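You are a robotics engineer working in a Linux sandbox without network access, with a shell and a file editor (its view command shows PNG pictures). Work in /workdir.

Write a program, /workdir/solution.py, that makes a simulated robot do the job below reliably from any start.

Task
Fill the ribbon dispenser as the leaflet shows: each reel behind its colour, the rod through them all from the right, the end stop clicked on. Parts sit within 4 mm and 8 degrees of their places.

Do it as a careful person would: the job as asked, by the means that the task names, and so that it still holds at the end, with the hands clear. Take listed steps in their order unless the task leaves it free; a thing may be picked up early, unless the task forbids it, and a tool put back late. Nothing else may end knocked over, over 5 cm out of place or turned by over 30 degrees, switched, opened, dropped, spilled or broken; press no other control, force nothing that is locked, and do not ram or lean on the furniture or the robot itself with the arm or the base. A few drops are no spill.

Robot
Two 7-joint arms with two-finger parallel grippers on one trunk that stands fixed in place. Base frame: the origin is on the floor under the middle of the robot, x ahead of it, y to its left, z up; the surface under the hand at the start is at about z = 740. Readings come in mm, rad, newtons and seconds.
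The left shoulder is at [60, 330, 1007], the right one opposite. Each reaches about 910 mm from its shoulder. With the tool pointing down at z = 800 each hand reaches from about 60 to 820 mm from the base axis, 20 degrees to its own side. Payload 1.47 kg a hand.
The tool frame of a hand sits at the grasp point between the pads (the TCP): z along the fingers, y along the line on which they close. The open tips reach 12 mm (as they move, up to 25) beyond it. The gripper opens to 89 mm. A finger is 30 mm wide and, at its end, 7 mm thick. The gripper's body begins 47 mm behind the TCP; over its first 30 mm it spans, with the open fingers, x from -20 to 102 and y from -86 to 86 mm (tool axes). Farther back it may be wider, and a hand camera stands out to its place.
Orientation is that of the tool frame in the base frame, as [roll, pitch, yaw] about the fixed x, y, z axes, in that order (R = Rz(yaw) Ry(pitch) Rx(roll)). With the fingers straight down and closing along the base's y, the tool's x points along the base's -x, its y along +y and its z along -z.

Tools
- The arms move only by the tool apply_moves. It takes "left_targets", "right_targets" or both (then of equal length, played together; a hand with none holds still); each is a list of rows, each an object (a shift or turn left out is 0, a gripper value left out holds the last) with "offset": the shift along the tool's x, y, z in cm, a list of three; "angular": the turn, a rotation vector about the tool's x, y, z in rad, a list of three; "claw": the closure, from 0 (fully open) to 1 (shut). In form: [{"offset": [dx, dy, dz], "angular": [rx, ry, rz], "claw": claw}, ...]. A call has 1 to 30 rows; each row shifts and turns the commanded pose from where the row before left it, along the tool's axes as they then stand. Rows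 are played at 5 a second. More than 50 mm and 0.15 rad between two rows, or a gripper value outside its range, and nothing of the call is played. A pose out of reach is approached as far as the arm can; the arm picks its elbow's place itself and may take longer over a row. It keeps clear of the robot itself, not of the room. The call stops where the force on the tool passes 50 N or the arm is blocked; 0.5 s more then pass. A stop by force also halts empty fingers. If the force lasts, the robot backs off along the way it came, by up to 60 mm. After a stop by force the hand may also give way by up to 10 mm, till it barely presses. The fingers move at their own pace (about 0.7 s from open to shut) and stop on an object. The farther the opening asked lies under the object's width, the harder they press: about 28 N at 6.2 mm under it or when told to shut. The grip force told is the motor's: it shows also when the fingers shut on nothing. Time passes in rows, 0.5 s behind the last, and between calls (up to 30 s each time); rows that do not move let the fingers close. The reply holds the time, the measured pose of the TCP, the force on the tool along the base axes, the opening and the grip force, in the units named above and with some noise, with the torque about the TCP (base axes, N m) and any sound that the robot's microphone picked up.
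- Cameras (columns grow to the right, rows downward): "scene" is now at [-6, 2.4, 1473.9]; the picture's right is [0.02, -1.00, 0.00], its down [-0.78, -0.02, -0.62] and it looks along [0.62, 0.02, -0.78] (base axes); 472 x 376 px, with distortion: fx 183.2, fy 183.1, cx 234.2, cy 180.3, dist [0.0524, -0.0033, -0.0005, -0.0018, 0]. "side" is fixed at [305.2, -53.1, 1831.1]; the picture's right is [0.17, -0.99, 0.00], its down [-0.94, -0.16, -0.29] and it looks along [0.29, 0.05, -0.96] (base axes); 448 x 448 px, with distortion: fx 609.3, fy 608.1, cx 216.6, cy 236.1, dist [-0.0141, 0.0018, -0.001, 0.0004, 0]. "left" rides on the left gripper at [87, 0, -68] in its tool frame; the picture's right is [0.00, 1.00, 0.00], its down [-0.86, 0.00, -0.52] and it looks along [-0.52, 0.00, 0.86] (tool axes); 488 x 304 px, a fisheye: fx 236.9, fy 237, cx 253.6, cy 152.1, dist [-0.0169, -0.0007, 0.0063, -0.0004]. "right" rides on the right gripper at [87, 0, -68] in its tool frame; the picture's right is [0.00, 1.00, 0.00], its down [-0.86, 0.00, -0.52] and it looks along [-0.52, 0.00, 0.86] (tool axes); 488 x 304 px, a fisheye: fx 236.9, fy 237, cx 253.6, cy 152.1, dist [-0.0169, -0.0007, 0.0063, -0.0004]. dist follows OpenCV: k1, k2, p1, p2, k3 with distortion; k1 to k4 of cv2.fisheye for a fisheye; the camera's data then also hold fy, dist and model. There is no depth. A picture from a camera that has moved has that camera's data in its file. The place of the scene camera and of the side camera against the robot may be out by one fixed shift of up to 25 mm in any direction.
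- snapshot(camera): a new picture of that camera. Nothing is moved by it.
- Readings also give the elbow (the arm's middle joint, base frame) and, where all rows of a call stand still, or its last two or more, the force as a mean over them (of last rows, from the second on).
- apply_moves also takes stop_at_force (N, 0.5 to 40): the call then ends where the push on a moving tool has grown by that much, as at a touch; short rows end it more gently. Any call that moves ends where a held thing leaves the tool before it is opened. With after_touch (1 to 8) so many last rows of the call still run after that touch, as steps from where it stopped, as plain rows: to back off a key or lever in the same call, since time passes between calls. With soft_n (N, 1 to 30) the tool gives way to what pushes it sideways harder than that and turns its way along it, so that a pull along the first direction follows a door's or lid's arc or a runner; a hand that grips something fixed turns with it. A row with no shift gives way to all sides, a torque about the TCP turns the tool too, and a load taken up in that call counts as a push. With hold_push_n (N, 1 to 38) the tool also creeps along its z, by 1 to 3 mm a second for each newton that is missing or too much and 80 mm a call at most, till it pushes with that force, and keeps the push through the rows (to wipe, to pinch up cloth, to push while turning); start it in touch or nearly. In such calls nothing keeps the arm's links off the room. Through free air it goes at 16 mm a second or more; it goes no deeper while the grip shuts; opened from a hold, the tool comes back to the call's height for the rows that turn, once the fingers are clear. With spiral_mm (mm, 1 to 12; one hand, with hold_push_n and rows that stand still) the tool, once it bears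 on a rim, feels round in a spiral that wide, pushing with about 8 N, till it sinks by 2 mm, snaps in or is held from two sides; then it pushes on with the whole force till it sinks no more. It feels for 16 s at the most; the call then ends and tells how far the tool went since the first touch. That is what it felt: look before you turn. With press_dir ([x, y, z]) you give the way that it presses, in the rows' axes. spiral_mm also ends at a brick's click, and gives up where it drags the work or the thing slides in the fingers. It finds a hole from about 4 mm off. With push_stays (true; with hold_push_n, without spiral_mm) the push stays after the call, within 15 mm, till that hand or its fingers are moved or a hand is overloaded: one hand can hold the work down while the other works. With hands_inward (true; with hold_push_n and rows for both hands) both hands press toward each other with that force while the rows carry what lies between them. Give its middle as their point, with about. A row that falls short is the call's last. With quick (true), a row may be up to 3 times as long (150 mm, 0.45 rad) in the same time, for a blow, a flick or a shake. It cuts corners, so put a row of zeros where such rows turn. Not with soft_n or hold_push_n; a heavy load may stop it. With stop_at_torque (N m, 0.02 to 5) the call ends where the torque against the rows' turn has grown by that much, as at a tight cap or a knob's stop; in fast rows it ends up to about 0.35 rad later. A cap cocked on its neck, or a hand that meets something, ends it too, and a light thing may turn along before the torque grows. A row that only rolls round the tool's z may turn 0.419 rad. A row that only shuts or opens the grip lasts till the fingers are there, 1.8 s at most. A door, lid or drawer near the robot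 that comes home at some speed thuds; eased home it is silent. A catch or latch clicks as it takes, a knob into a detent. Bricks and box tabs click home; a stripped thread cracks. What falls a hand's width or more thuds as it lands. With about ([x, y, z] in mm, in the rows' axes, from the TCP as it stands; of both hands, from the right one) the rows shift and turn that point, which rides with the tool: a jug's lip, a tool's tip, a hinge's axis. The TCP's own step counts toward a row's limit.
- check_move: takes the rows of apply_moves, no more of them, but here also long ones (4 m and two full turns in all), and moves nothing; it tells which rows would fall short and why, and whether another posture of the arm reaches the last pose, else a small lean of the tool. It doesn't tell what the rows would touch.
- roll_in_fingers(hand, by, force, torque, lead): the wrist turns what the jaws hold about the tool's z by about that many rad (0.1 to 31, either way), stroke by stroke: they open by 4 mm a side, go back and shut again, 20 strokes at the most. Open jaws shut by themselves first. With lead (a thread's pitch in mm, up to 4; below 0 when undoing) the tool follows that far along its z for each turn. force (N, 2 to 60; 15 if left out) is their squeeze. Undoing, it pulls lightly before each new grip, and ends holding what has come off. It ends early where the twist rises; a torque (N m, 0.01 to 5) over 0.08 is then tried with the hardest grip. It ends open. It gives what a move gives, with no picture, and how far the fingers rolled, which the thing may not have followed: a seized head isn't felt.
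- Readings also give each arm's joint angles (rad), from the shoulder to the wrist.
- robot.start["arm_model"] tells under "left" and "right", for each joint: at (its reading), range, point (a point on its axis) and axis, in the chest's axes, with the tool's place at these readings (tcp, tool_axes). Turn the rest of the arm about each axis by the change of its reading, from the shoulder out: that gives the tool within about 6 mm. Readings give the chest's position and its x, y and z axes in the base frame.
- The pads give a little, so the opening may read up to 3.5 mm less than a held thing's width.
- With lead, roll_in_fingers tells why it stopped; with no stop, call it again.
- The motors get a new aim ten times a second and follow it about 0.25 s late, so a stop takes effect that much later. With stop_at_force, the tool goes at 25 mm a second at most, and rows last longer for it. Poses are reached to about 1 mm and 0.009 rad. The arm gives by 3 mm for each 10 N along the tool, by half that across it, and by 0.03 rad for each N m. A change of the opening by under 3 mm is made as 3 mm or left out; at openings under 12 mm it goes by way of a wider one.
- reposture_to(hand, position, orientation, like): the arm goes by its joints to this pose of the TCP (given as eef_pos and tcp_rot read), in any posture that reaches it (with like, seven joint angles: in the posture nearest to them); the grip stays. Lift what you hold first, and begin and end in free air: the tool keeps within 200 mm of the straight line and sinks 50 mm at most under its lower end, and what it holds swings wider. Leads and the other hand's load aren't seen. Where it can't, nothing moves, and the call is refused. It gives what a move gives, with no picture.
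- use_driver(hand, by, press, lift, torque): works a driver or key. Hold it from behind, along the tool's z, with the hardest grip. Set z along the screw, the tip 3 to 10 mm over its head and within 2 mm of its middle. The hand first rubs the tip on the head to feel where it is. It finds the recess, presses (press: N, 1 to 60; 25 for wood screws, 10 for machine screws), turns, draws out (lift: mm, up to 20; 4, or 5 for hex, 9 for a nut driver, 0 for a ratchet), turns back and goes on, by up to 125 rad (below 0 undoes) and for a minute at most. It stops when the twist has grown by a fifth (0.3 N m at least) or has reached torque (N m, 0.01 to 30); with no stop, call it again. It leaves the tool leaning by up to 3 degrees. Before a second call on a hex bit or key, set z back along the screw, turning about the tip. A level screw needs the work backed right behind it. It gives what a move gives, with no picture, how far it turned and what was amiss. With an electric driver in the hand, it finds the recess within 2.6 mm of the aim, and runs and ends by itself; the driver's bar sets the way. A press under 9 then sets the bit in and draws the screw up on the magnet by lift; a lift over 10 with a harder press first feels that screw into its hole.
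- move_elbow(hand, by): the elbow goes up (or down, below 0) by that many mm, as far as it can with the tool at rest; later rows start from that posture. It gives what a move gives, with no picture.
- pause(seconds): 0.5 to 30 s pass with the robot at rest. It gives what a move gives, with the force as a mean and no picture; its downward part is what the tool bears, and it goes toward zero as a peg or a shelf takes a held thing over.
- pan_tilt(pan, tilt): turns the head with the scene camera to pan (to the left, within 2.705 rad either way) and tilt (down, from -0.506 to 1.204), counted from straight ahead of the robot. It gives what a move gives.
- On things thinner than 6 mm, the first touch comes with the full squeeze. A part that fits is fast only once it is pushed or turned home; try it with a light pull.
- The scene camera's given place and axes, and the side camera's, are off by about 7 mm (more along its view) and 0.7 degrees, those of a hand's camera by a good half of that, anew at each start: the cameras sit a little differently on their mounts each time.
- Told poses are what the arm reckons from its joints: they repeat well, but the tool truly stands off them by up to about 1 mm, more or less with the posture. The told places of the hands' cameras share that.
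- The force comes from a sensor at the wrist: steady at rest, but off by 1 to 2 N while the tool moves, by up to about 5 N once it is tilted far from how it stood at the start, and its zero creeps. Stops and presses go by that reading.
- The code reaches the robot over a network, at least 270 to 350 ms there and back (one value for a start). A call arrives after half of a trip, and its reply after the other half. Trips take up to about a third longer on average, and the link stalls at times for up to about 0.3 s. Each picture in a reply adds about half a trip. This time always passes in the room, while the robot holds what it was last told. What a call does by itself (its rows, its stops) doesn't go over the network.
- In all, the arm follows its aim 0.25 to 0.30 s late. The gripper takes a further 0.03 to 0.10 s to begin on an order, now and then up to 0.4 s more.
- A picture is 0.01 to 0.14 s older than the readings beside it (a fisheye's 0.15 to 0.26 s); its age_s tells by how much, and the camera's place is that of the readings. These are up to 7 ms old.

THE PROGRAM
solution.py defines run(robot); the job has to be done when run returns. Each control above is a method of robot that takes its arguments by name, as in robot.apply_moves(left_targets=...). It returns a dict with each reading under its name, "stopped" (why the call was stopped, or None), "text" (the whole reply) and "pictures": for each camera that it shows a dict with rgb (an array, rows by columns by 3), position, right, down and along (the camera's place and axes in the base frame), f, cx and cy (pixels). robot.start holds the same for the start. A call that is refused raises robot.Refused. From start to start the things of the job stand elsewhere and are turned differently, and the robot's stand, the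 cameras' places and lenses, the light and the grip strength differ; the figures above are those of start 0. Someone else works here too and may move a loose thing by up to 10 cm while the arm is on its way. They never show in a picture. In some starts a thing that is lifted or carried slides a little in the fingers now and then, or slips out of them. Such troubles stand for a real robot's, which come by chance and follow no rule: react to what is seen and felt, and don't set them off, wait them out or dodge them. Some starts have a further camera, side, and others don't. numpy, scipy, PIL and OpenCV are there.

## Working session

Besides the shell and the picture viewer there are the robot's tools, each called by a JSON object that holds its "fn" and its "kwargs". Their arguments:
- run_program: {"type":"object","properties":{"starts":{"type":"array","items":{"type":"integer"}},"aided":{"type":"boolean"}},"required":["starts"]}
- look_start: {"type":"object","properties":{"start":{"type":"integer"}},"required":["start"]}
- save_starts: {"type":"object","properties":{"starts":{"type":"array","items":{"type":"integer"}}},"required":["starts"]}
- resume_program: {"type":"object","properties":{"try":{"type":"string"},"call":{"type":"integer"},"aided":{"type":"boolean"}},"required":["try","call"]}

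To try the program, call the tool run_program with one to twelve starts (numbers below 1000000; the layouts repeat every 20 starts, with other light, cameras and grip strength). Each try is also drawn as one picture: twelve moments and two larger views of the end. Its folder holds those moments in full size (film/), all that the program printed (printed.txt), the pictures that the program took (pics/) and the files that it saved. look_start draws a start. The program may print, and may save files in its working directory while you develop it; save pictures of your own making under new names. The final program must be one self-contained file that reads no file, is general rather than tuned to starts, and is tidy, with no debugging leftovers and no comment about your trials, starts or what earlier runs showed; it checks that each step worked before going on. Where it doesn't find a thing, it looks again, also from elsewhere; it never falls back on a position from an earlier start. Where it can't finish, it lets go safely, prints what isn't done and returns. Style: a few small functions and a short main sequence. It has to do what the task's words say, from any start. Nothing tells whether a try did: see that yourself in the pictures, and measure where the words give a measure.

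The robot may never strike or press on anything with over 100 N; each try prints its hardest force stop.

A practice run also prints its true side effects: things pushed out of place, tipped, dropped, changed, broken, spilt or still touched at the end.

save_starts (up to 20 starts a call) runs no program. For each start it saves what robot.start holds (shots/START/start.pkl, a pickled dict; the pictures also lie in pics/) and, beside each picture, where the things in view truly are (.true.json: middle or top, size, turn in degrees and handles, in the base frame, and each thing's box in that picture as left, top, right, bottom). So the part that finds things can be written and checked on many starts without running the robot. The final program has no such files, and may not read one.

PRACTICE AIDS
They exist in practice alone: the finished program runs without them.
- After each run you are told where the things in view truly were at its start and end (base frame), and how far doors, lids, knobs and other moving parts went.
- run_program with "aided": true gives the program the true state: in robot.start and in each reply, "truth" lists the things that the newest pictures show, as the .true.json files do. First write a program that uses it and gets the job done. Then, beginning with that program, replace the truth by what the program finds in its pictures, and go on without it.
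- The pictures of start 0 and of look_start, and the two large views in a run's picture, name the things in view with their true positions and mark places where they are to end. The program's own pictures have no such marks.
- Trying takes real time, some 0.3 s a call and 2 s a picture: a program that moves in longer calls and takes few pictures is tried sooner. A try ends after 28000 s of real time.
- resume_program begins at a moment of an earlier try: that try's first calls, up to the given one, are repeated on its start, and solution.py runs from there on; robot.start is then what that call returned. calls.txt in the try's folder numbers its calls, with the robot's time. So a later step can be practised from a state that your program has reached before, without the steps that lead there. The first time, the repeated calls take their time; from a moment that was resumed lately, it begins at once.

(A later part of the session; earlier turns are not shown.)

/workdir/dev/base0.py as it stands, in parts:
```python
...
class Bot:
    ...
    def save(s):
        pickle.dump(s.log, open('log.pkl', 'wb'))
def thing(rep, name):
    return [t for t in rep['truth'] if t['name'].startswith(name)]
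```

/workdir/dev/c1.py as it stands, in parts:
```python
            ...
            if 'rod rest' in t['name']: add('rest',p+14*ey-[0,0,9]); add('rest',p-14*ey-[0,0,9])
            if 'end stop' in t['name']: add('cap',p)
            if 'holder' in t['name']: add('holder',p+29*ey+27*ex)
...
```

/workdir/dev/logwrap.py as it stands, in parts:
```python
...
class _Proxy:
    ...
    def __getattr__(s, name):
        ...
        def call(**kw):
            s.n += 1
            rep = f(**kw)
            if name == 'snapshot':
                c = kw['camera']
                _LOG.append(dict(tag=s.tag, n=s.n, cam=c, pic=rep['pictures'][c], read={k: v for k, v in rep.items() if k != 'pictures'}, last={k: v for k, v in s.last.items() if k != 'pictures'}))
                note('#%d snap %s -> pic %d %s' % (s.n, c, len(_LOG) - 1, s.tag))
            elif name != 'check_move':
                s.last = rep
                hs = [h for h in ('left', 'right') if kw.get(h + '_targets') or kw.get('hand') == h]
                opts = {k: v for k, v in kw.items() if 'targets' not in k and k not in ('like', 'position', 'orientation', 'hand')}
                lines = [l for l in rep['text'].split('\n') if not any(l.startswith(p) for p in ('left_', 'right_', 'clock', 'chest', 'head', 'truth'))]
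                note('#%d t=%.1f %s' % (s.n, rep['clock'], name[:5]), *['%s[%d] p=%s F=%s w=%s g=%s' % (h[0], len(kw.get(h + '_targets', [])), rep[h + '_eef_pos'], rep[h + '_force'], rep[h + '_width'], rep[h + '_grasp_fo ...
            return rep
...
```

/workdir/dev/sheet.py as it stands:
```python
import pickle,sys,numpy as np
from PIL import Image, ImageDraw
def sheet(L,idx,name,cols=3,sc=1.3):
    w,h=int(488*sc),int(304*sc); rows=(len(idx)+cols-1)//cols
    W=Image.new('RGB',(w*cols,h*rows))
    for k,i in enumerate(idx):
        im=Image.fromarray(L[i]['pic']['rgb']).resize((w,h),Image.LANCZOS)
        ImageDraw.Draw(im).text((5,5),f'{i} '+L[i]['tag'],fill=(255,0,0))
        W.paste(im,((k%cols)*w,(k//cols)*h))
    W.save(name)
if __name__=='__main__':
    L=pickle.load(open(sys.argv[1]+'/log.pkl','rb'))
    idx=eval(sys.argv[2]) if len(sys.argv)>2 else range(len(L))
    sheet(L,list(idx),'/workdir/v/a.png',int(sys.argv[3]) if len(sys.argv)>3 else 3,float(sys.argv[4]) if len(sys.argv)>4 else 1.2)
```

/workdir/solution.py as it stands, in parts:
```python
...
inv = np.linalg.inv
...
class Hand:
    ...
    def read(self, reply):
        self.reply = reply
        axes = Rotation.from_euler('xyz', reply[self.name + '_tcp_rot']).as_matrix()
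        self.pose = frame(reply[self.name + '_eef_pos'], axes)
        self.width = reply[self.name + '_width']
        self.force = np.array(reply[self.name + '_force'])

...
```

```bash
cd /workdir; grep -v snap runs/005_start19/trace.txt | cut -c1-250 | sed -n '12,42p'; echo; grep -v snap runs/005_start19/trace.txt | cut -c1-330 | tail -18; grep snap runs/005_start19/trace.txt | awk '{printf "%s:%s %s, ", $6,$7,$8}'
```

```text
#21 t=30.4 apply l[7] p=[620.6, -11.1, 879.5] F=[0.0, -0.5, -0.2] w=89.0 g=0.0  left joints allow a turn about the tool's z of: [5.061, -1.222]
#23 t=33.8 apply l[6] p=[640.0, 217.5, 899.8] F=[0.3, -0.3, 0.0] w=73.9 g=0.1  left joints allow a turn about the tool's z of: [5.585, -1.222]
#25 t=35.7 apply l[3] p=[640.3, 217.6, 835.3] F=[0.3, -0.5, 0.5] w=73.9 g=0.0  left joints allow a turn about the tool's z of: [5.585, -1.571]
#27 t=38.0 apply l[1] p=[639.8, 219.3, 834.2] F=[0.1, 0.1, 0.0] w=73.9 g=0.1  left joints allow a turn about the tool's z of: [5.585, -1.571]
#28 t=39.1 apply l[1] p=[641.7, 219.1, 834.4] F=[-0.2, -0.2, 0.0] w=73.9 g=0.0  left joints allow a turn about the tool's z of: [5.585, -1.571]
#29 t=41.8 apply l[5] p=[641.1, 218.7, 789.2] F=[-0.5, -0.5, 0.1] w=73.9 g=0.0 {'stop_at_force': 5} left joints allow a turn about the tool's z of: [5.585, -1.571]
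#31 t=43.9 apply l[1] p=[641.2, 219.0, 789.5] F=[-0.4, -0.5, 0.2] w=56.0 g=27.2  left joints allow a turn about the tool's z of: [5.585, -1.571]
#33 t=48.0 apply l[13] p=[646.7, 215.8, 889.3] F=[0.0, 0.0, -0.1] w=56.0 g=27.1  left joints allow a turn about the tool's z of: [4.014, -2.793]
#35 t=50.9 apply l[7] p=[707.0, 57.0, 889.0] F=[-0.2, -0.1, -0.5] w=56.0 g=27.1  left joints allow a turn about the tool's z of: [4.712, -1.571]
#37 t=53.0 apply l[4] p=[707.2, 57.4, 841.7] F=[-0.5, -0.5, 3.3] w=56.0 g=27.7  left joints allow a turn about the tool's z of: [4.712, -1.571]
#38 t=54.1 apply l[1] p=[707.2, 57.5, 841.9] F=[0.3, -0.1, 6.2] w=56.0 g=27.4  left joints allow a turn about the tool's z of: [4.712, -1.571]
#39 t=55.2 apply l[1] p=[707.1, 57.3, 841.7] F=[0.3, 0.6, 8.8] w=56.0 g=27.7  left joints allow a turn about the tool's z of: [4.712, -1.571]
#41 t=57.0 apply l[8] p=[706.8, 57.5, 841.8] F=[-0.7, 0.1, 0.9] w=56.0 g=27.4 {'stop_at_force': 4} left joints allow a turn about the tool's z of: [4.712, -1.571] stopped in row 3 (left hand): the force on the tool changed by as much as was asked; th
seat dz 27.8
#43 t=58.7 apply l[1] p=[705.8, 56.6, 841.6] F=[0.4, 0.0, -0.3] w=65.6 g=0.1  left joints allow a turn about the tool's z of: [4.712, -1.571]
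#44 t=60.0 apply l[2] p=[706.0, 56.5, 888.1] F=[-0.2, 0.1, -0.4] w=65.6 g=0.1  left joints allow a turn about the tool's z of: [4.712, -1.571]
red (-63.7 6.9 58.0 | 0.00 0.00 90.00) {'name': 'red satin reel', 'centre': [703.0, 53.0, 798.0], 'size': [56.0, 56.0, 20.0], 'yaw': -28.0, 'tilt': 90, 'foot_top_z': [769.0, 827.0]}
#46 t=63.4 apply l[10] p=[625.7, 320.4, 898.4] F=[0.2, -0.2, 0.0] w=73.6 g=0.1  left joints allow a turn about the tool's z of: [6.109, -0.698]
#48 t=65.5 apply l[3] p=[625.9, 320.5, 833.2] F=[-0.1, -0.5, 0.0] w=73.6 g=0.1  left joints allow a turn about the tool's z of: [6.109, -0.698]
#50 t=67.0 apply l[1] p=[626.1, 320.6, 833.5] F=[0.0, -0.5, 0.2] w=73.6 g=0.1  left joints allow a turn about the tool's z of: [6.109, -0.698]
#51 t=68.1 apply l[1] p=[627.2, 321.7, 833.6] F=[0.0, 0.2, -0.1] w=73.6 g=0.1  left joints allow a turn about the tool's z of: [6.109, -0.698]
#52 t=70.7 apply l[5] p=[627.1, 322.0, 788.5] F=[0.1, -0.4, 0.1] w=73.6 g=0.1 {'stop_at_force': 5} left joints allow a turn about the tool's z of: [6.109, -1.222]
#54 t=72.5 apply l[1] p=[627.2, 321.9, 788.8] F=[-0.2, -0.2, 0.1] w=44.8 g=0.1  left joints allow a turn about the tool's z of: [6.109, -1.222]
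#56 t=75.9 apply l[6] p=[618.7, 321.3, 888.4] F=[0.2, 0.1, -0.2] w=44.8 g=0.2  left joints allow a turn about the tool's z of: [5.411, -1.396]
#58 t=80.2 apply l[11] p=[690.8, 27.8, 889.9] F=[0.1, -0.3, -0.1] w=44.8 g=0.0  left joints allow a turn about the tool's z of: [4.887, -1.571]
#60 t=82.3 apply l[4] p=[691.2, 27.4, 840.1] F=[-0.2, -0.2, 0.4] w=44.8 g=0.0  left joints allow a turn about the tool's z of: [4.887, -1.571]
#61 t=83.7 apply l[1] p=[690.1, 27.4, 838.9] F=[-0.3, 0.2, 0.1] w=44.8 g=0.1  left joints allow a turn about the tool's z of: [4.887, -1.571]
#63 t=86.6 apply l[8] p=[690.5, 27.4, 810.9] F=[0.3, 0.0, 0.3] w=44.8 g=0.0 {'stop_at_force': 4} left joints allow a turn about the tool's z of: [4.887, -1.571]
seat dz -3.1
#65 t=88.3 apply l[1] p=[690.3, 27.4, 810.7] F=[-0.2, 0.0, 0.1] w=65.6 g=0.0  left joints allow a turn about the tool's z of: [4.887, -1.571]
#66 t=90.1 apply l[4] p=[690.1, 27.5, 888.9] F=[-0.1, -0.3, 0.3] w=65.6 g=0.0  left joints allow a turn about the tool's z of: [4.887, -1.571]

#165 t=226.0 apply r[3] p=[667.1, -14.5, 889.3] F=[0.1, 0.2, -0.3] w=65.9 g=0.0  right joints allow a turn about the tool's z of: [0.698, -5.934]
green (216.8 133.4 35.0 | 0.00 0.00 -72.00) {'name': 'green satin reel', 'centre': [683.0, -254.0, 775.0], 'size': [56.0, 56.0, 20.0], 'yaw': 170.0, 'tilt': 90, 'foot_top_z': [747.0, 803.0]}
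#167 t=229.3 apply r[10] p=[497.5, -340.2, 988.6] F=[0.3, 0.5, 0.0] w=65.9 g=0.1  right joints allow a turn about the tool's z of: [1.222, -4.887]
#168 t=231.0 apply r[4] p=[567.3, -410.5, 893.1] F=[0.1, 0.5, -0.1] w=49.9 g=0.0  right joints allow a turn about the tool's z of: [1.745, -4.538]
#170 t=232.7 apply r[2] p=[566.4, -410.4, 828.3] F=[0.0, 0.3, -0.3] w=49.9 g=0.0  right joints allow a turn about the tool's z of: [2.269, -5.236]
#172 t=234.3 apply r[1] p=[566.0, -410.2, 828.2] F=[0.1, 0.5, -0.3] w=49.9 g=0.0  right joints allow a turn about the tool's z of: [2.269, -5.236]
#173 t=235.4 apply r[1] p=[569.1, -412.1, 829.7] F=[0.7, 0.2, -0.4] w=49.9 g=0.0  right joints allow a turn about the tool's z of: [2.269, -5.236]
#174 t=236.4 apply r[1] p=[568.3, -411.0, 830.6] F=[0.1, 0.3, -0.1] w=49.9 g=0.0  right joints allow a turn about the tool's z of: [2.269, -5.236]
#175 t=239.1 apply r[5] p=[568.0, -411.1, 785.2] F=[0.1, 0.2, -0.3] w=49.9 g=0.0 {'stop_at_force': 5} right joints allow a turn about the tool's z of: [2.269, -5.236]
#177 t=241.1 apply r[1] p=[568.2, -411.1, 785.3] F=[0.2, 0.5, -0.2] w=21.8 g=27.8  right joints allow a turn about the tool's z of: [2.269, -5.236]
#179 t=243.5 apply r[5] p=[568.0, -410.8, 875.2] F=[0.1, 0.3, -1.9] w=21.8 g=28.1  right joints allow a turn about the tool's z of: [2.269, -4.538]
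{'name': 'dispenser rod', 'centre': [572.0, -311.0, 853.0], 'size': [22.0, 22.0, 212.0], 'yaw': 11.0, 'tilt': 92, 'foot_top_z': [836.0, 870.0]}
#181 t=246.8 apply r[6] p=[528.6, -277.0, 877.4] F=[0.1, 0.5, -1.8] w=21.8 g=27.8  right joints allow a turn about the tool's z of: [0.873, -5.236]
#182 t=248.7 apply r[5] p=[528.4, -277.7, 817.6] F=[0.3, 0.1, -1.8] w=21.8 g=27.9  right joints allow a turn about the tool's z of: [1.047, -5.934]
#184 t=252.8 apply l[12] p=[604.3, -114.1, 922.3] F=[0.0, 0.0, -0.3] w=65.6 g=0.1  left joints allow a turn about the tool's z of: [4.887, -1.222]
#186 t=255.4 apply l[5] p=[542.0, -81.2, 903.1] F=[-1.6, 0.6, 1.1] w=65.6 g=0.0  left joints allow a turn about the tool's z of: [5.76, -1.92]
#188 t=258.0 apply l[5] p=[585.2, -137.1, 917.8] F=[-0.9, -0.2, -0.2] w=65.6 g=0.0  left hand out of reach, approached as far as the arm can: row 5 (row 5: the arm is stretched; short by 8.0 mm and 0.07 rad) left joints allow a turn about the tool's z of: [5.061, -1.222]
{'name': 'dispenser rod', 'centre': [576.0, -189.0, 796.0], 'size': [22.0, 22.0, 212.0], 'yaw': -17.0, 'tilt': 92, 'foot_top_z': [779.0, 813.0]} {'name': 'ribbon dispenser', 'centre': [667.0, 0.0, 780.0], 'size': [177.0, 105.0, 80.0], 'yaw': -118.0, 'tilt': 0, 'foot_top_z': [740.0, 820.0]}
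0:survey , 1:survey , 2:survey , 3:survey , 4:survey , 5:survey , 6:cal , 7:cal , 8:cal , 9:cal , 10:hover red, 11:near red, 12:around red, 13:grip red, 14:lifted red, 15:above red, 16:enter red, 17:seated red, 18:placed red, 19:hover pink, 20:near pink, 21:around pink, 22:grip pink, 23:lifted pink, 24:above pink, 25:enter pink, 26:seated pink, 27:placed pink, 28:hover yellow, 29:near yellow, 30:around yellow, 31:grip yellow, 32:lifted yellow, 33:above yellow, 34:enter yellow, 35:seated yellow, 36:placed yellow, 37:cal , 38:cal , 39:cal , 40:cal , 41:hover purple, 42:near purple, 43:around purple, 44:grip purple, 45:lifted purple, 46:above purple, 47:enter purple, 48:seated purple, 49:placed purple, 50:hover blue, 51:near blue, 52:around blue, 53:grip blue, 54:lifted blue, 55:above blue, 56:enter blue, 57:seated blue, 58:placed blue, 59:hover green, 60:near green, 61:around green, 62:grip green, 63:lifted green, 64:above green, 65:enter green, 66:seated green, 67:placed green, 68:hover rod, 69:near rod, 70:around rod, 71:grip rod, 72:lifted rod, 73:rod ready, 74:rod view, 75:rod view, 76:rod view, 
```

```bash
cd /workdir; python3 dev/sheet.py runs/005_start19 "[41,42,44,46,47,48,55,56,58,69,72,73,74,75,76]" 3 1.3
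```

```text
(no output)
```

View /workdir/v/a.png

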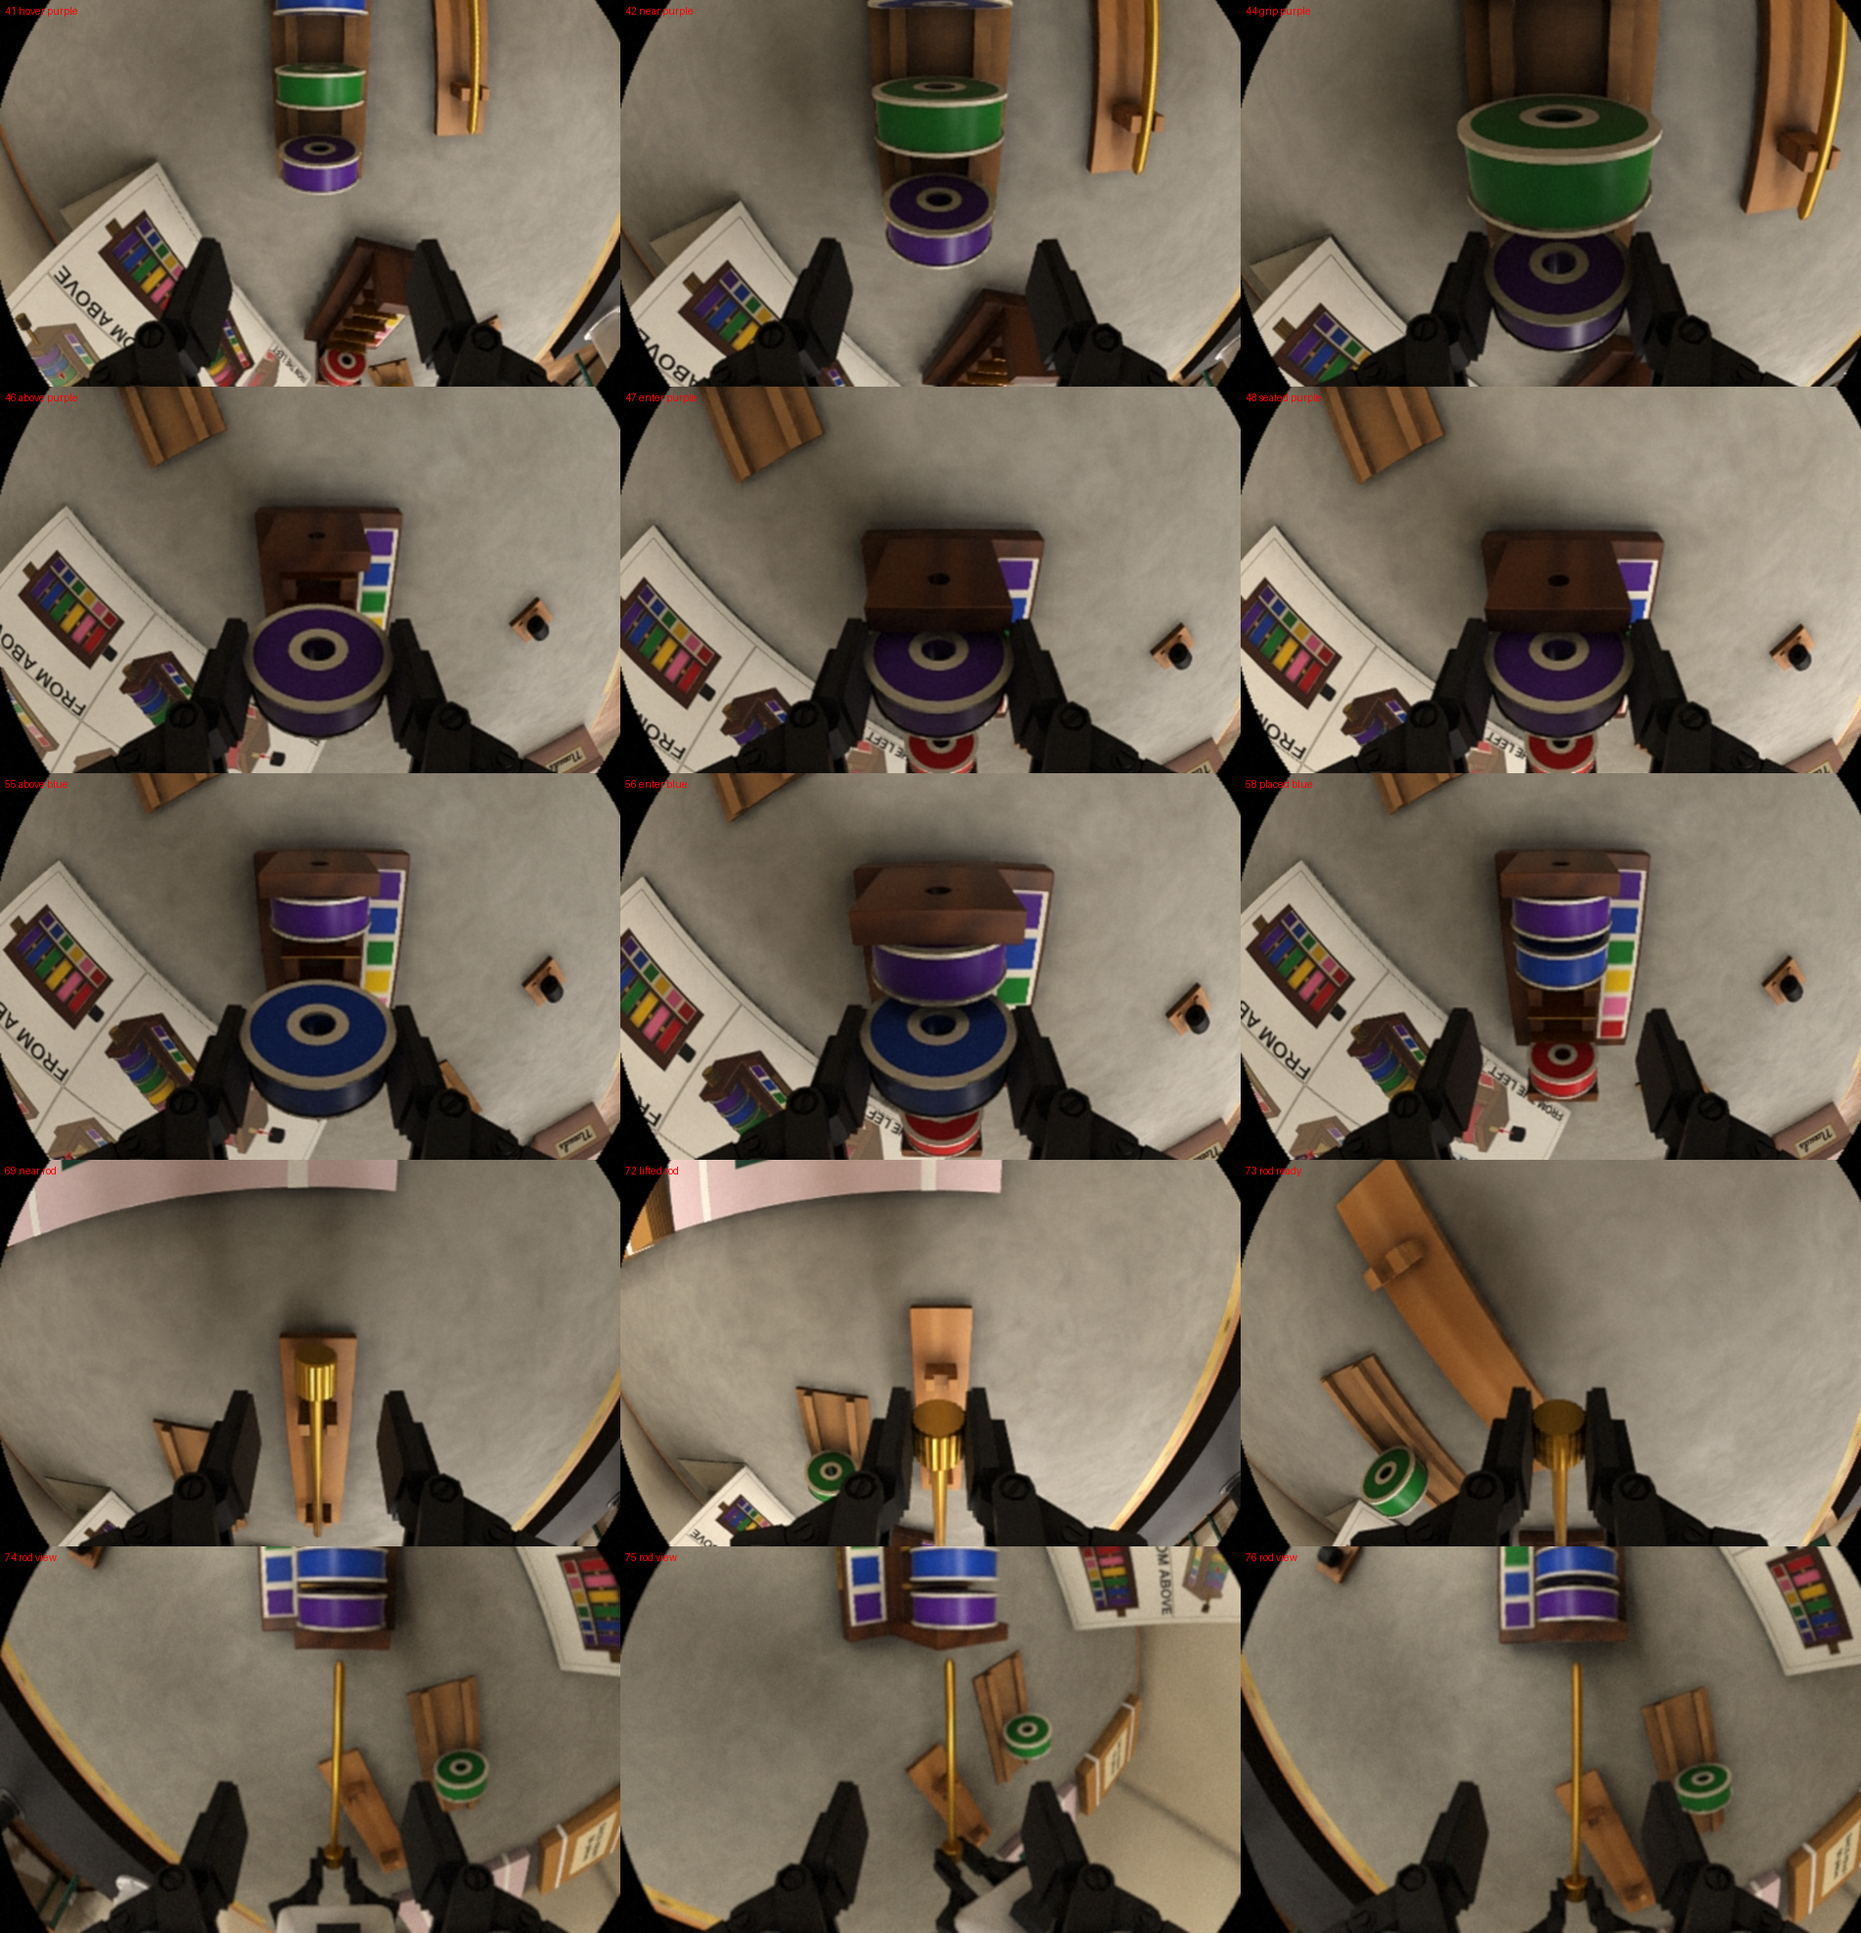

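```bash
cd /workdir
python3 - <<'E'
s=open('/workdir/dev/p_geo.py').read()
a,b=s.split('class Hand:')
open('/workdir/dev/p_hand.py','w').write('\n\nclass Hand:'+b)
E
cat > dev/p_geo.py <<'E'
from collections import namedtuple

import cv2
import numpy as np
from numpy.linalg import inv, norm
from scipy import ndimage
from scipy.optimize import least_squares
from scipy.spatial.transform import Rotation

TABLE = 740.0
COLOURS = ['red', 'pink', 'yellow', 'green', 'blue', 'purple']
PITCH = 26.0


# ---------------------------------------------------------------- poses

def frame(place=(0, 0, 0), axes=np.eye(3)):
    pose = np.eye(4)
    pose[:3, :3], pose[:3, 3] = axes, place
    return pose


def shift(x=0.0, y=0.0, z=0.0):
    return frame((x, y, z))


def turn(axis, degrees):
    return frame(axes=Rotation.from_euler(axis, degrees, degrees=True).as_matrix())


def nudge(six):
    return frame(six[:3], Rotation.from_rotvec(np.radians(six[3:])).as_matrix())


def apply(pose, points):
    return np.asarray(points) @ pose[:3, :3].T + pose[:3, 3]


def heading(pose):
    return np.degrees(np.arctan2(pose[1, 0], pose[0, 0]))


def wrap(degrees):
    return (degrees + 180) % 360 - 180


def gap(a, b):
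    """Distance and angle between two poses."""
    angle = Rotation.from_matrix(a[:3, :3].T @ b[:3, :3]).magnitude()
    return norm(a[:3, 3] - b[:3, 3]), np.degrees(angle)


DOWN = turn('y', 180)
E
cat > dev/p_see.py <<'E'


# ---------------------------------------------------------------- shapes
# A thing's x axis runs along the rod. An outline lists the edges of its coloured parts as seen
# from an eye: each row holds a point, the edge's direction, the way out of the part, and the tint.

TINTS = {'red': (-4, 12, 0.5), 'pink': (325, 16, 0.25), 'yellow': (49, 9, 0.5), 'green': (133, 25, 0.35),
         'blue': (226, 15, 0.35), 'purple': (260, 16, 0.35), 'brass': (44, 10, 0.5)}
LAYER = {name: i for i, name in enumerate([*TINTS, 'black'])}
X, Y, Z = np.eye(3)
ANGLES = np.linspace(0, 2 * np.pi, 36, endpoint=False)[:, None]
RADIAL = np.cos(ANGLES) * Y + np.sin(ANGLES) * Z


def edge(points, along, out, tint):
    columns = np.broadcast_arrays(points, along, out)
    return np.column_stack([*columns, np.full(len(points), LAYER[tint])])


def ring(x, radius, out, tint):
    return edge(x * X + radius * RADIAL, np.cross(X, RADIAL), out, tint)


def flanks(xs, radius, eye, tint):
    """The two lines along which a cylinder turns away from the eye."""
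    spread = np.arccos(min(1, radius / np.hypot(eye[1], eye[2])))
    angles = np.arctan2(eye[2], eye[1]) + np.array([-spread, spread])
    return [edge(np.outer(xs, X) + radius * out, X, out, tint) for out in np.outer(np.cos(angles), Y) + np.outer(np.sin(angles), Z)]


def drum(half, radius, eye, tint):
    """The silhouette of a solid cylinder round the origin."""
    ends = [ring(end * half, radius, RADIAL + end * X, tint)[(RADIAL @ eye > radius) != (end * eye[0] > half)] for end in (-1, 1)]
    return ends + flanks(np.linspace(3 - half, half - 3, 9), radius, eye, tint)


def strip_outline(eye):
    steps = np.linspace(-6, 6, 4)
    return [edge([(i - 2.5) * PITCH, -36, 18.7] + out * [9.7, 9.25, 0] + np.outer(steps, np.cross(Z, out)), np.cross(Z, out), out, tint)
            for i, tint in enumerate(COLOURS) for out in (X, -X, Y, -Y)]


def reel_outline(eye, tint):
    parts = flanks([-4, 0, 4], 26.5, eye, tint)
    for end in (-1, 1):
        radius = 28 if end * eye[0] > 8 else 26.5
        parts.append(ring(end * 8, radius, end * X, tint)[RADIAL @ eye > radius + 0.3 * norm(eye)])
        if end * eye[0] > 10 + 0.25 * norm(eye):
            parts += [ring(end * 10, 24, RADIAL, tint), ring(end * 10, 11, -RADIAL, tint)[::2]]
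    return parts


def rod_outline(eye):
    return drum(11, 11, eye, 'brass') + flanks(np.linspace(25, 192, 40), 4, eye, 'brass')


def stop_outline(eye):
    return drum(11, 11, eye, 'black')


# rests: the ways it can lie on the table; mark: tint, place and radius of a patch that gives it away;
# yaws: the headings to try; slack: how far a lying thing may differ from its rest, per axis
Thing = namedtuple('Thing', 'name outline rests mark yaws slack')
DISPENSER = Thing('dispenser', strip_outline, [shift(z=TABLE)], ('green', (13, -36, 18.7), 9), range(0, 360, 4), (8, 8, 0, 0, 0, 5))
ROD = Thing('rod', rod_outline, [shift(z=TABLE + 28)], ('brass', (0, 0, 0), 11), range(0, 360, 2), (8, 8, 0, 0, 0, 5))
STOP = Thing('end stop', stop_outline, [shift(z=TABLE + 19)], ('black', (0, 0, 0), 11), range(0, 180, 15), (8, 8, 0, 0, 0, 15))
REELS = [Thing(tint + ' reel', lambda eye, tint=tint: reel_outline(eye, tint), [shift(z=TABLE + 35)],
               (tint, (0, 0, 0), 22), range(0, 180, 10), (8, 8, 0, 0, 0, 10)) for tint in COLOURS]


# ---------------------------------------------------------------- pictures

def soft(x):
    return np.clip(0.5 + x, 0, 1)


def sample(image, pixels):
    pixels = pixels.astype(np.float32)
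    return cv2.remap(image, pixels[..., 0], pixels[..., 1], cv2.INTER_LINEAR)


class View:
    """One picture of a hand's fisheye camera, sorted into tints."""

    def __init__(self, picture, hand):
        self.hand = hand
        axes = Rotation.from_matrix(np.column_stack([picture['right'], picture['down'], picture['along']]))
        self.told = frame(picture['position'], axes.as_matrix())
        self.focal, self.centre = np.array([picture['f'], picture['fy']]), np.array([picture['cx'], picture['cy']])
        self.lens = np.r_[picture['dist'][::-1], 1]
        rgb = cv2.GaussianBlur(picture['rgb'].astype(np.float32), (0, 0), 0.7)
        grey = (rgb.min(2) > 0.7 * rgb.max(2)) & (rgb.max(2) > 0.5 * np.median(rgb))
        rgb /= np.median(rgb[grey], axis=0)
        hue, self.saturation, self.value = cv2.split(cv2.cvtColor(rgb, cv2.COLOR_RGB2HSV))
        self.pale = rgb.min(2)
        tints = [soft((spread - abs(wrap(hue - middle))) / 4) * soft((self.saturation - least) / 0.1) * soft((self.value - 0.15) / 0.1)
                 for middle, spread, least in TINTS.values()]
        black = soft((0.45 - self.value) / 0.1) * (rgb[..., 0] - rgb[..., 2] < 0.02 + 0.2 * self.value) * (self.value - self.pale < 0.12)
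        self.tints = np.array(tints + [black], np.float32)
        blobs = ndimage.label((black > 0.5) & (self.value < 0.3))[0]
        self.open = ~ndimage.binary_dilation(np.isin(blobs, blobs[-1][blobs[-1] > 0]), iterations=3)
        self.open[:3] = self.open[-3:] = self.open[:, :3] = self.open[:, -3:] = False

    @property
    def pose(self):
        return self.told @ self.hand.mount

    def project(self, points):
        seen = apply(inv(self.pose), points)
        off = np.hypot(seen[..., 0], seen[..., 1]) + 1e-9
        angle = np.arctan2(off, seen[..., 2])
        return seen[..., :2] * (angle * np.polyval(self.lens, angle ** 2) / off)[..., None] * self.focal + self.centre

    def on_plane(self, pixel, z):
        way = (pixel - self.centre) / self.focal
        bent = norm(way) + 1e-9
        angle = bent / np.polyval(self.lens, bent ** 2)
        ray = self.pose[:3, :3] @ np.r_[way * np.sin(angle) / bent, np.cos(angle)]
        return self.pose[:3, 3] + ray * (z - self.pose[2, 3]) / min(ray[2], -1e-3)

    def at(self, image, pixels, *layer):
        u, v = np.moveaxis(np.rint(pixels).astype(int), -1, 0)
        return image[(*layer, v.clip(0, self.open.shape[0] - 1), u.clip(0, self.open.shape[1] - 1))]

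    def expect(self, thing, pose):
        """Points of the thing's outline, their pixels, the outward normals there, and their tints."""
        rows = np.vstack(thing.outline(apply(inv(pose), self.pose[:3, 3])))
        points = rows[:, :3]
        pixels, ahead, beyond = self.project(apply(pose, [points, points + 0.1 * rows[:, 3:6], points + 0.1 * rows[:, 6:9]]))
        normals = (ahead - pixels)[:, ::-1] * [1, -1]
        normals *= (np.sign((normals * (beyond - pixels)).sum(1)) / (norm(normals, axis=1) + 1e-9))[:, None]
        return points, pixels, normals, rows[:, 9].astype(int)

    def edges(self, thing, pose, reach):
        """The edges found within reach of the expected ones, and how many of those are not hidden."""
        points, pixels, normals, tints = self.expect(thing, pose)
        steps = np.arange(-reach - 0.5, reach + 1, 0.5)
        line = pixels[:, None] + normals[:, None] * steps[:, None]
        inner, outer = (sample(self.pale, line + side * normals[:, None]) for side in (-0.75, 0.75))
        rise = outer - inner
        fits = np.maximum(*(self.at(self.tints, line - depth * normals[:, None], tints[:, None]) for depth in (1.5, 2.5)))
        crest = (rise >= np.roll(rise, 1, 1)) & (rise >= np.roll(rise, -1, 1)) & (rise > 0.015 + 0.05 * outer)
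        merit = (crest * fits * np.sqrt(abs(rise)) * np.exp(-(steps / reach) ** 2))[:, 1:-1]
        each, best = np.arange(len(points)), merit.argmax(1) + 1
        before, top, after = (rise[each, best + k] for k in (-1, 0, 1))
        offset = steps[best] + 0.25 * (before - after) / np.minimum(before - 2 * top + after, -1e-6)
        found = crest[each, best] & (fits[each, best] > 0.5)
        return (points[found], (pixels + normals * offset[:, None])[found], normals[found]), (self.at(self.open, pixels) | found).sum()

    def misfit(self, edges, pose):
        points, pixels, normals = edges
        return ((self.project(apply(pose, points)) - pixels) * normals).sum(1)

    def match(self, thing, pose, reach):
        """Slides the outline over the picture; gives the best score and the pose that goes with it."""
        _, pixels, normals, tints = self.expect(thing, pose)
        slides = np.mgrid[-reach:reach + 1:2, -reach:reach + 1:2].reshape(2, -1).T
        inner, outer = (self.at(self.tints, pixels + side * normals + slides[:, None], tints) for side in (-2.5, 2.5))
        scores = (inner - outer).mean(1)
        place = self.on_plane(self.project(pose[:3, 3]) + slides[scores.argmax()], pose[2, 3])
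        return scores.max(), frame(place, pose[:3, :3])

    def patches(self, tint, radius, z):
        """The likeliest places of a patch of this tint on a level plane."""
        size = 0.6 * radius * self.focal[0] / (self.pose[2, 3] - z)
        layer = self.tints[LAYER[tint]] * self.open
        peaks = cv2.GaussianBlur(layer, (0, 0), size) - cv2.GaussianBlur(layer, (0, 0), 3 * size)
        v, u = np.nonzero((peaks == ndimage.maximum_filter(peaks, int(3 * size))) & (peaks > 0.12))
        return [self.on_plane(np.array([u[i], v[i]]), z) for i in np.argsort(-peaks[v, u])]


Fix = namedtuple('Fix', 'pose support count')


def fit(thing, views, pose, slack, reaches=(5, 3, 2)):
    """Moves the thing, by about slack on each of its six axes, till its outline lies on the edges seen."""
    def misfit(x):
        moved = pose @ nudge(x[:6] * slack)
        return np.concatenate([view.misfit(edges, moved) + x[6] for view, (edges, _) in zip(views, seen)] + [x])

    x = np.zeros(7)
    for reach in reaches:
        seen = [view.edges(thing, pose @ nudge(x[:6] * slack), reach) for view in views]
        x = least_squares(misfit, x, loss='cauchy', f_scale=reach / 4, max_nfev=12).x
    count = (abs(misfit(x)[:-7]) < 0.8).sum()
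    return Fix(pose @ nudge(x[:6] * slack), count / max(1, sum(shown for _, shown in seen)), count)


def on_table(place):
    return 280 < place[0] < 860 and abs(place[1]) < 600


def search(thing, view):
    """Every place in the picture where the thing may lie."""
    tint, mark, radius = thing.mark
    fixes = []
    for rest in thing.rests:
        places = filter(on_table, view.patches(tint, radius, apply(rest, mark)[2]))
        for place in list(places)[:4]:
            guesses = [shift(*place) @ turn('z', yaw) @ frame(axes=rest[:3, :3]) @ inv(shift(*mark)) for yaw in thing.yaws]
            score, pose = max((view.match(thing, guess, 8) for guess in guesses), key=lambda pair: pair[0])
            if score > 0.25:
                fixes.append(fit(thing, [view], pose, thing.slack))
    return fixes
E
cat > dev/lib.py <<'E'
import pickle,time,glob,sys
exec(open('/workdir/dev/p_geo.py').read()+open('/workdir/dev/p_see.py').read())
from PIL import Image, ImageDraw
class H:
    def __init__(s): s.mount=np.eye(4)
def load(run):
    L=pickle.load(open(f'/workdir/runs/{run}/log.pkl','rb')); hs={'left':H(),'right':H()}
    for e in L:
        if e['cam'] in hs: e['view']=View(e['pic'],hs[e['cam']])
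    return L,hs
TN={'dispenser':'ribbon disp','rod':'dispenser rod','end stop':'end stop'}
def truth(L,thing):
    n=TN.get(thing.name,thing.name.split()[0]+' satin')
    for e in L:
        for t in e['read'].get('truth',[]):
            if t['name'].startswith(n):
                P=shift(*t['centre'])@turn('z',t['yaw'])
                if thing is DISPENSER: return P@shift(z=-40)
                if thing is ROD: return P@turn('z',90)@shift(-95)
                if thing is STOP: return P@turn('z',-90)
                return P
def draw(e,items,sc=3,box=None,reach=2):
    v=e['view']; im=Image.fromarray(e['pic']['rgb']).resize((488*sc,304*sc),Image.BICUBIC); d=ImageDraw.Draw(im); allp=[]
    for th,P in items:
        _,px,_,_=v.expect(th,P); allp.append(px)
        for u in (px+.5)*sc: d.rectangle([u[0]-1,u[1]-1,u[0],u[1]],fill=(255,0,0))
        for u in (v.edges(th,P,reach)[0][1]+.5)*sc: d.rectangle([u[0]-1,u[1]-1,u[0]+1,u[1]+1],fill=(0,255,255))
    if box:
        c=(np.vstack(allp).mean(0)*sc).astype(int); im=im.crop((c[0]-box[0]//2,c[1]-box[1]//2,c[0]+box[0]//2,c[1]+box[1]//2))
    return im
def tile(ims,cols,name='/workdir/v/a.png'):
    w=max(i.width for i in ims); h=max(i.height for i in ims); W=Image.new('RGB',(w*cols,h*((len(ims)+cols-1)//cols)))
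    for k,i in enumerate(ims): W.paste(i,((k%cols)*w,(k//cols)*h))
    W.save(name)
def P6(T): return '(%.1f %.1f %.1f | %.1f %.1f %.1f)'%(*T[:3,3],*Rotation.from_matrix(T[:3,:3]).as_euler('xyz',degrees=True))
E
cat > dev/t1.py <<'E'
from lib import *
for s in map(int,sys.argv[1:]):
    L,hs=load(f'004_start{s}'); t0=time.time(); print('start',s)
    for th in [DISPENSER,ROD,STOP]+REELS:
        T=truth(L,th); good=[];bad=[]
        for i,e in enumerate(L[:6]):
            for f in search(th,e['view']):
                d=norm(f.pose[:2,3]-T[:2,3]); a=wrap(heading(f.pose)-heading(T))
                if th not in (DISPENSER,ROD): a=wrap(2*a)/2
                (good if d<15 else bad).append('%d:%.2f/%d'%(i,f.support,f.count)+('(%.0f,%.0f)'%(d,a) if d<15 else ''))
        print('  %-11s'%th.name,' '.join(good),' BAD',' '.join(bad))
    print('  time',round(time.time()-t0,1))
E
cd dev; python3 t1.py 20 21 22
```

```text
start 20
  dispenser   1:0.51/31(2,-0) 2:0.98/94(3,0) 3:0.92/80(3,-1) 4:0.97/62(1,-0) 5:0.92/88(3,-0)  BAD 1:0.08/4 2:0.19/18 4:0.09/9 5:0.12/12
  rod         2:0.58/78(4,1) 3:0.60/81(2,0) 4:0.61/82(1,0)  BAD 0:0.13/17 1:0.19/24 1:0.11/15 1:0.42/42 2:0.32/43 2:0.45/60 3:0.03/3 3:0.02/2 3:0.07/5 4:0.27/35 4:0.27/34 4:0.54/73 5:0.20/27 5:0.30/40 5:0.29/20
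  end stop    0:0.74/40(3,-0) 1:0.50/27(5,90) 2:0.63/34(4,1) 4:0.31/13(15,38) 5:0.54/29(5,90)  BAD 1:0.09/5 2:0.31/17 2:0.02/1 2:0.06/3 3:0.15/8 4:0.35/19 4:0.35/19 5:0.13/7 5:0.11/6 5:0.00/0
  red reel    0:0.62/53(2,1) 1:1.00/32(3,0) 2:0.85/34(4,2) 5:0.90/76(2,-0)  BAD 1:0.38/13 2:0.44/15 2:0.25/8 5:0.29/10 5:0.34/11
  pink reel   0:0.91/29(1,0) 1:0.28/24(3,0)  BAD 2:0.35/12 5:0.34/11
  yellow reel 0:0.77/24(9,-5) 1:0.91/29(3,1) 5:0.43/35(3,3)  BAD 2:0.38/12 2:0.47/15 5:0.32/11 5:0.47/16
  green reel  4:0.79/27(1,-2) 5:0.40/35(4,-0)  BAD 2:0.22/7 5:0.33/11
  blue reel   2:0.76/56(3,-1) 3:0.88/63(2,-1) 4:0.91/31(1,-1)  BAD 2:0.35/12 2:0.38/12 5:0.13/11 5:0.12/4
  purple reel 4:0.36/32(1,-1) 5:0.82/28(3,-1)  BAD 1:0.67/4 2:0.34/11 5:0.18/6 5:0.09/3
  time 5.9
start 21
  dispenser   1:0.56/50(8,0) 2:0.91/85(6,0) 3:0.79/76(7,-0) 4:0.93/71(5,-0) 5:0.92/88(4,-0)  BAD 
  rod         3:0.53/71(3,-2)  BAD 0:0.12/16 0:0.65/84 0:0.59/79 0:0.61/82 1:0.22/30 1:0.34/34 1:0.66/82 2:0.19/26 2:0.66/84 2:0.60/81 2:0.34/24 3:0.45/60 3:0.57/77 3:0.54/72 4:0.32/23 4:0.56/67 4:0.31/22 5:0.11/15 5:0.33/10
  end stop    0:0.78/42(6,1) 1:0.83/45(5,-0) 2:0.70/38(3,-90) 4:0.22/12(3,47) 5:0.46/25(5,90)  BAD 0:0.06/3 0:0.00/0 2:0.19/10 3:0.33/18 4:0.24/13 4:0.10/4 5:0.11/6 5:0.39/11 5:0.06/3
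  red reel    0:0.87/27(5,1) 1:0.94/30(6,-0) 2:0.50/9(11,-71) 5:0.87/73(5,-1)  BAD 2:0.38/12
  pink reel   0:0.91/31(5,0) 1:0.30/26(5,1)  BAD 2:0.38/13 5:0.38/12
  yellow reel 0:0.67/14(12,-2) 1:0.88/28(7,2) 5:0.28/9(12,-62)  BAD 0:0.19/13 2:0.38/12 2:0.15/11 3:0.35/12 5:0.32/11
  green reel  2:0.69/57(8,-0) 3:0.86/18(6,-3) 4:0.81/26(3,-1)  BAD 2:0.41/11 5:0.18/6
  blue reel   2:0.62/46(9,-1) 3:0.97/32(4,-0) 4:0.69/59(2,-0)  BAD 2:0.36/12 5:0.15/5
  purple reel 2:0.90/76(8,1) 3:0.31/27(4,-0) 4:0.97/31(3,-0) 5:0.74/65(2,-0)  BAD 1:0.50/5 5:0.12/4
  time 5.6
start 22
  dispenser   1:0.94/60(4,-0) 2:1.00/96(4,0) 5:0.78/75(10,-0)  BAD 
  rod         3:0.56/75(9,-1) 4:0.73/98(5,-0)  BAD 0:0.15/18 0:0.67/84 0:0.56/75 0:0.59/79 1:0.20/27 1:0.24/32 1:0.64/82 1:0.60/81 2:0.66/83 2:0.60/81 2:0.23/14 3:0.63/85 3:0.54/73 3:0.59/79 4:0.22/12 4:0.38/51 4:0.25/33 5:0.39/37 5:0.20/11 5:0.33/28
  end stop    0:0.61/33(3,5) 1:0.30/16(2,55) 2:0.56/30(4,1) 5:0.31/17(9,-89)  BAD 0:0.02/1 0:0.28/15 0:0.28/15 1:0.76/41 2:0.57/31 3:0.46/25 3:0.19/10 3:0.22/12 4:0.52/28 4:0.04/2 4:0.13/7 4:0.00/0 5:0.87/47
  red reel    1:0.82/72(4,1) 2:0.88/30(6,0)  BAD 
  pink reel   0:0.92/79(3,1) 1:0.88/30(3,-1)  BAD 2:0.34/11 5:0.31/10
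  yellow reel 0:0.77/43(3,0) 1:0.82/28(3,-1) 5:0.47/22(15,1)  BAD 0:0.18/12 2:0.16/11 3:0.19/6 5:0.26/9
  green reel  3:0.27/23(9,2) 4:0.84/27(7,0)  BAD 2:0.67/6 2:0.18/5 5:0.24/8
  blue reel   3:0.82/28(9,1) 4:0.84/27(5,1)  BAD 2:0.34/11 5:0.19/6
  purple reel 2:0.89/75(3,1) 3:0.39/33(11,-0) 4:0.88/28(8,-0)  BAD 2:0.32/11 5:0.28/9
  time 5.3
```

```bash
cd /workdir/dev; cat > t2.py <<'E'
from lib import *
ims=[]
def show(run,i,th,good=True,sc=5,box=(460,460)):
    L,hs=load(run); T=truth(L,th); fs=[f for f in search(th,L[i]['view']) if (norm(f.pose[:2,3]-T[:2,3])<15)==good]
    f=max(fs,key=lambda f:f.support); print(run,i,th.name,P6(f.pose),round(f.support,2)); ims.append(draw(L[i],[(th,f.pose)],sc,box))
show('004_start20',1,REELS[1]); show('004_start20',5,REELS[2]); show('004_start20',4,REELS[5]); show('004_start20',0,REELS[0])
show('004_start20',1,STOP,sc=10);show('004_start20',0,STOP,sc=10);show('004_start22',5,STOP,False);show('004_start22',1,STOP,False)
show('004_start20',4,ROD,sc=3);show('004_start21',3,ROD,sc=3);show('004_start21',0,ROD,False,sc=3);show('004_start22',4,ROD,sc=3)
tile(ims,4)
E
python3 t2.py
```

```text
004_start20 1 pink reel (653.9 305.4 775.0 | 0.0 0.0 58.3) 0.28
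004_start20 5 yellow reel (624.7 258.2 775.0 | 0.0 0.0 60.8) 0.43
004_start20 4 purple reel (649.6 -144.7 775.0 | 0.0 0.0 85.4) 0.36
004_start20 0 red reel (595.2 208.3 775.0 | 0.0 0.0 58.9) 0.62
004_start20 1 end stop (461.1 129.5 759.0 | 0.0 0.0 1.8) 0.5
004_start20 0 end stop (461.3 132.2 759.0 | 0.0 0.0 91.8) 0.74
004_start22 5 end stop (838.6 120.5 759.0 | 0.0 0.0 134.5) 0.87
004_start22 1 end stop (860.6 89.5 759.0 | 0.0 0.0 143.2) 0.76
004_start20 4 rod (396.2 -271.1 768.0 | 0.0 0.0 76.2) 0.61
004_start21 3 rod (463.2 -384.7 768.0 | 0.0 0.0 78.2) 0.53
004_start21 0 rod (282.1 206.8 768.0 | 0.0 0.0 90.1) 0.65
004_start22 4 rod (411.4 -314.5 768.0 | 0.0 0.0 93.5) 0.73
```

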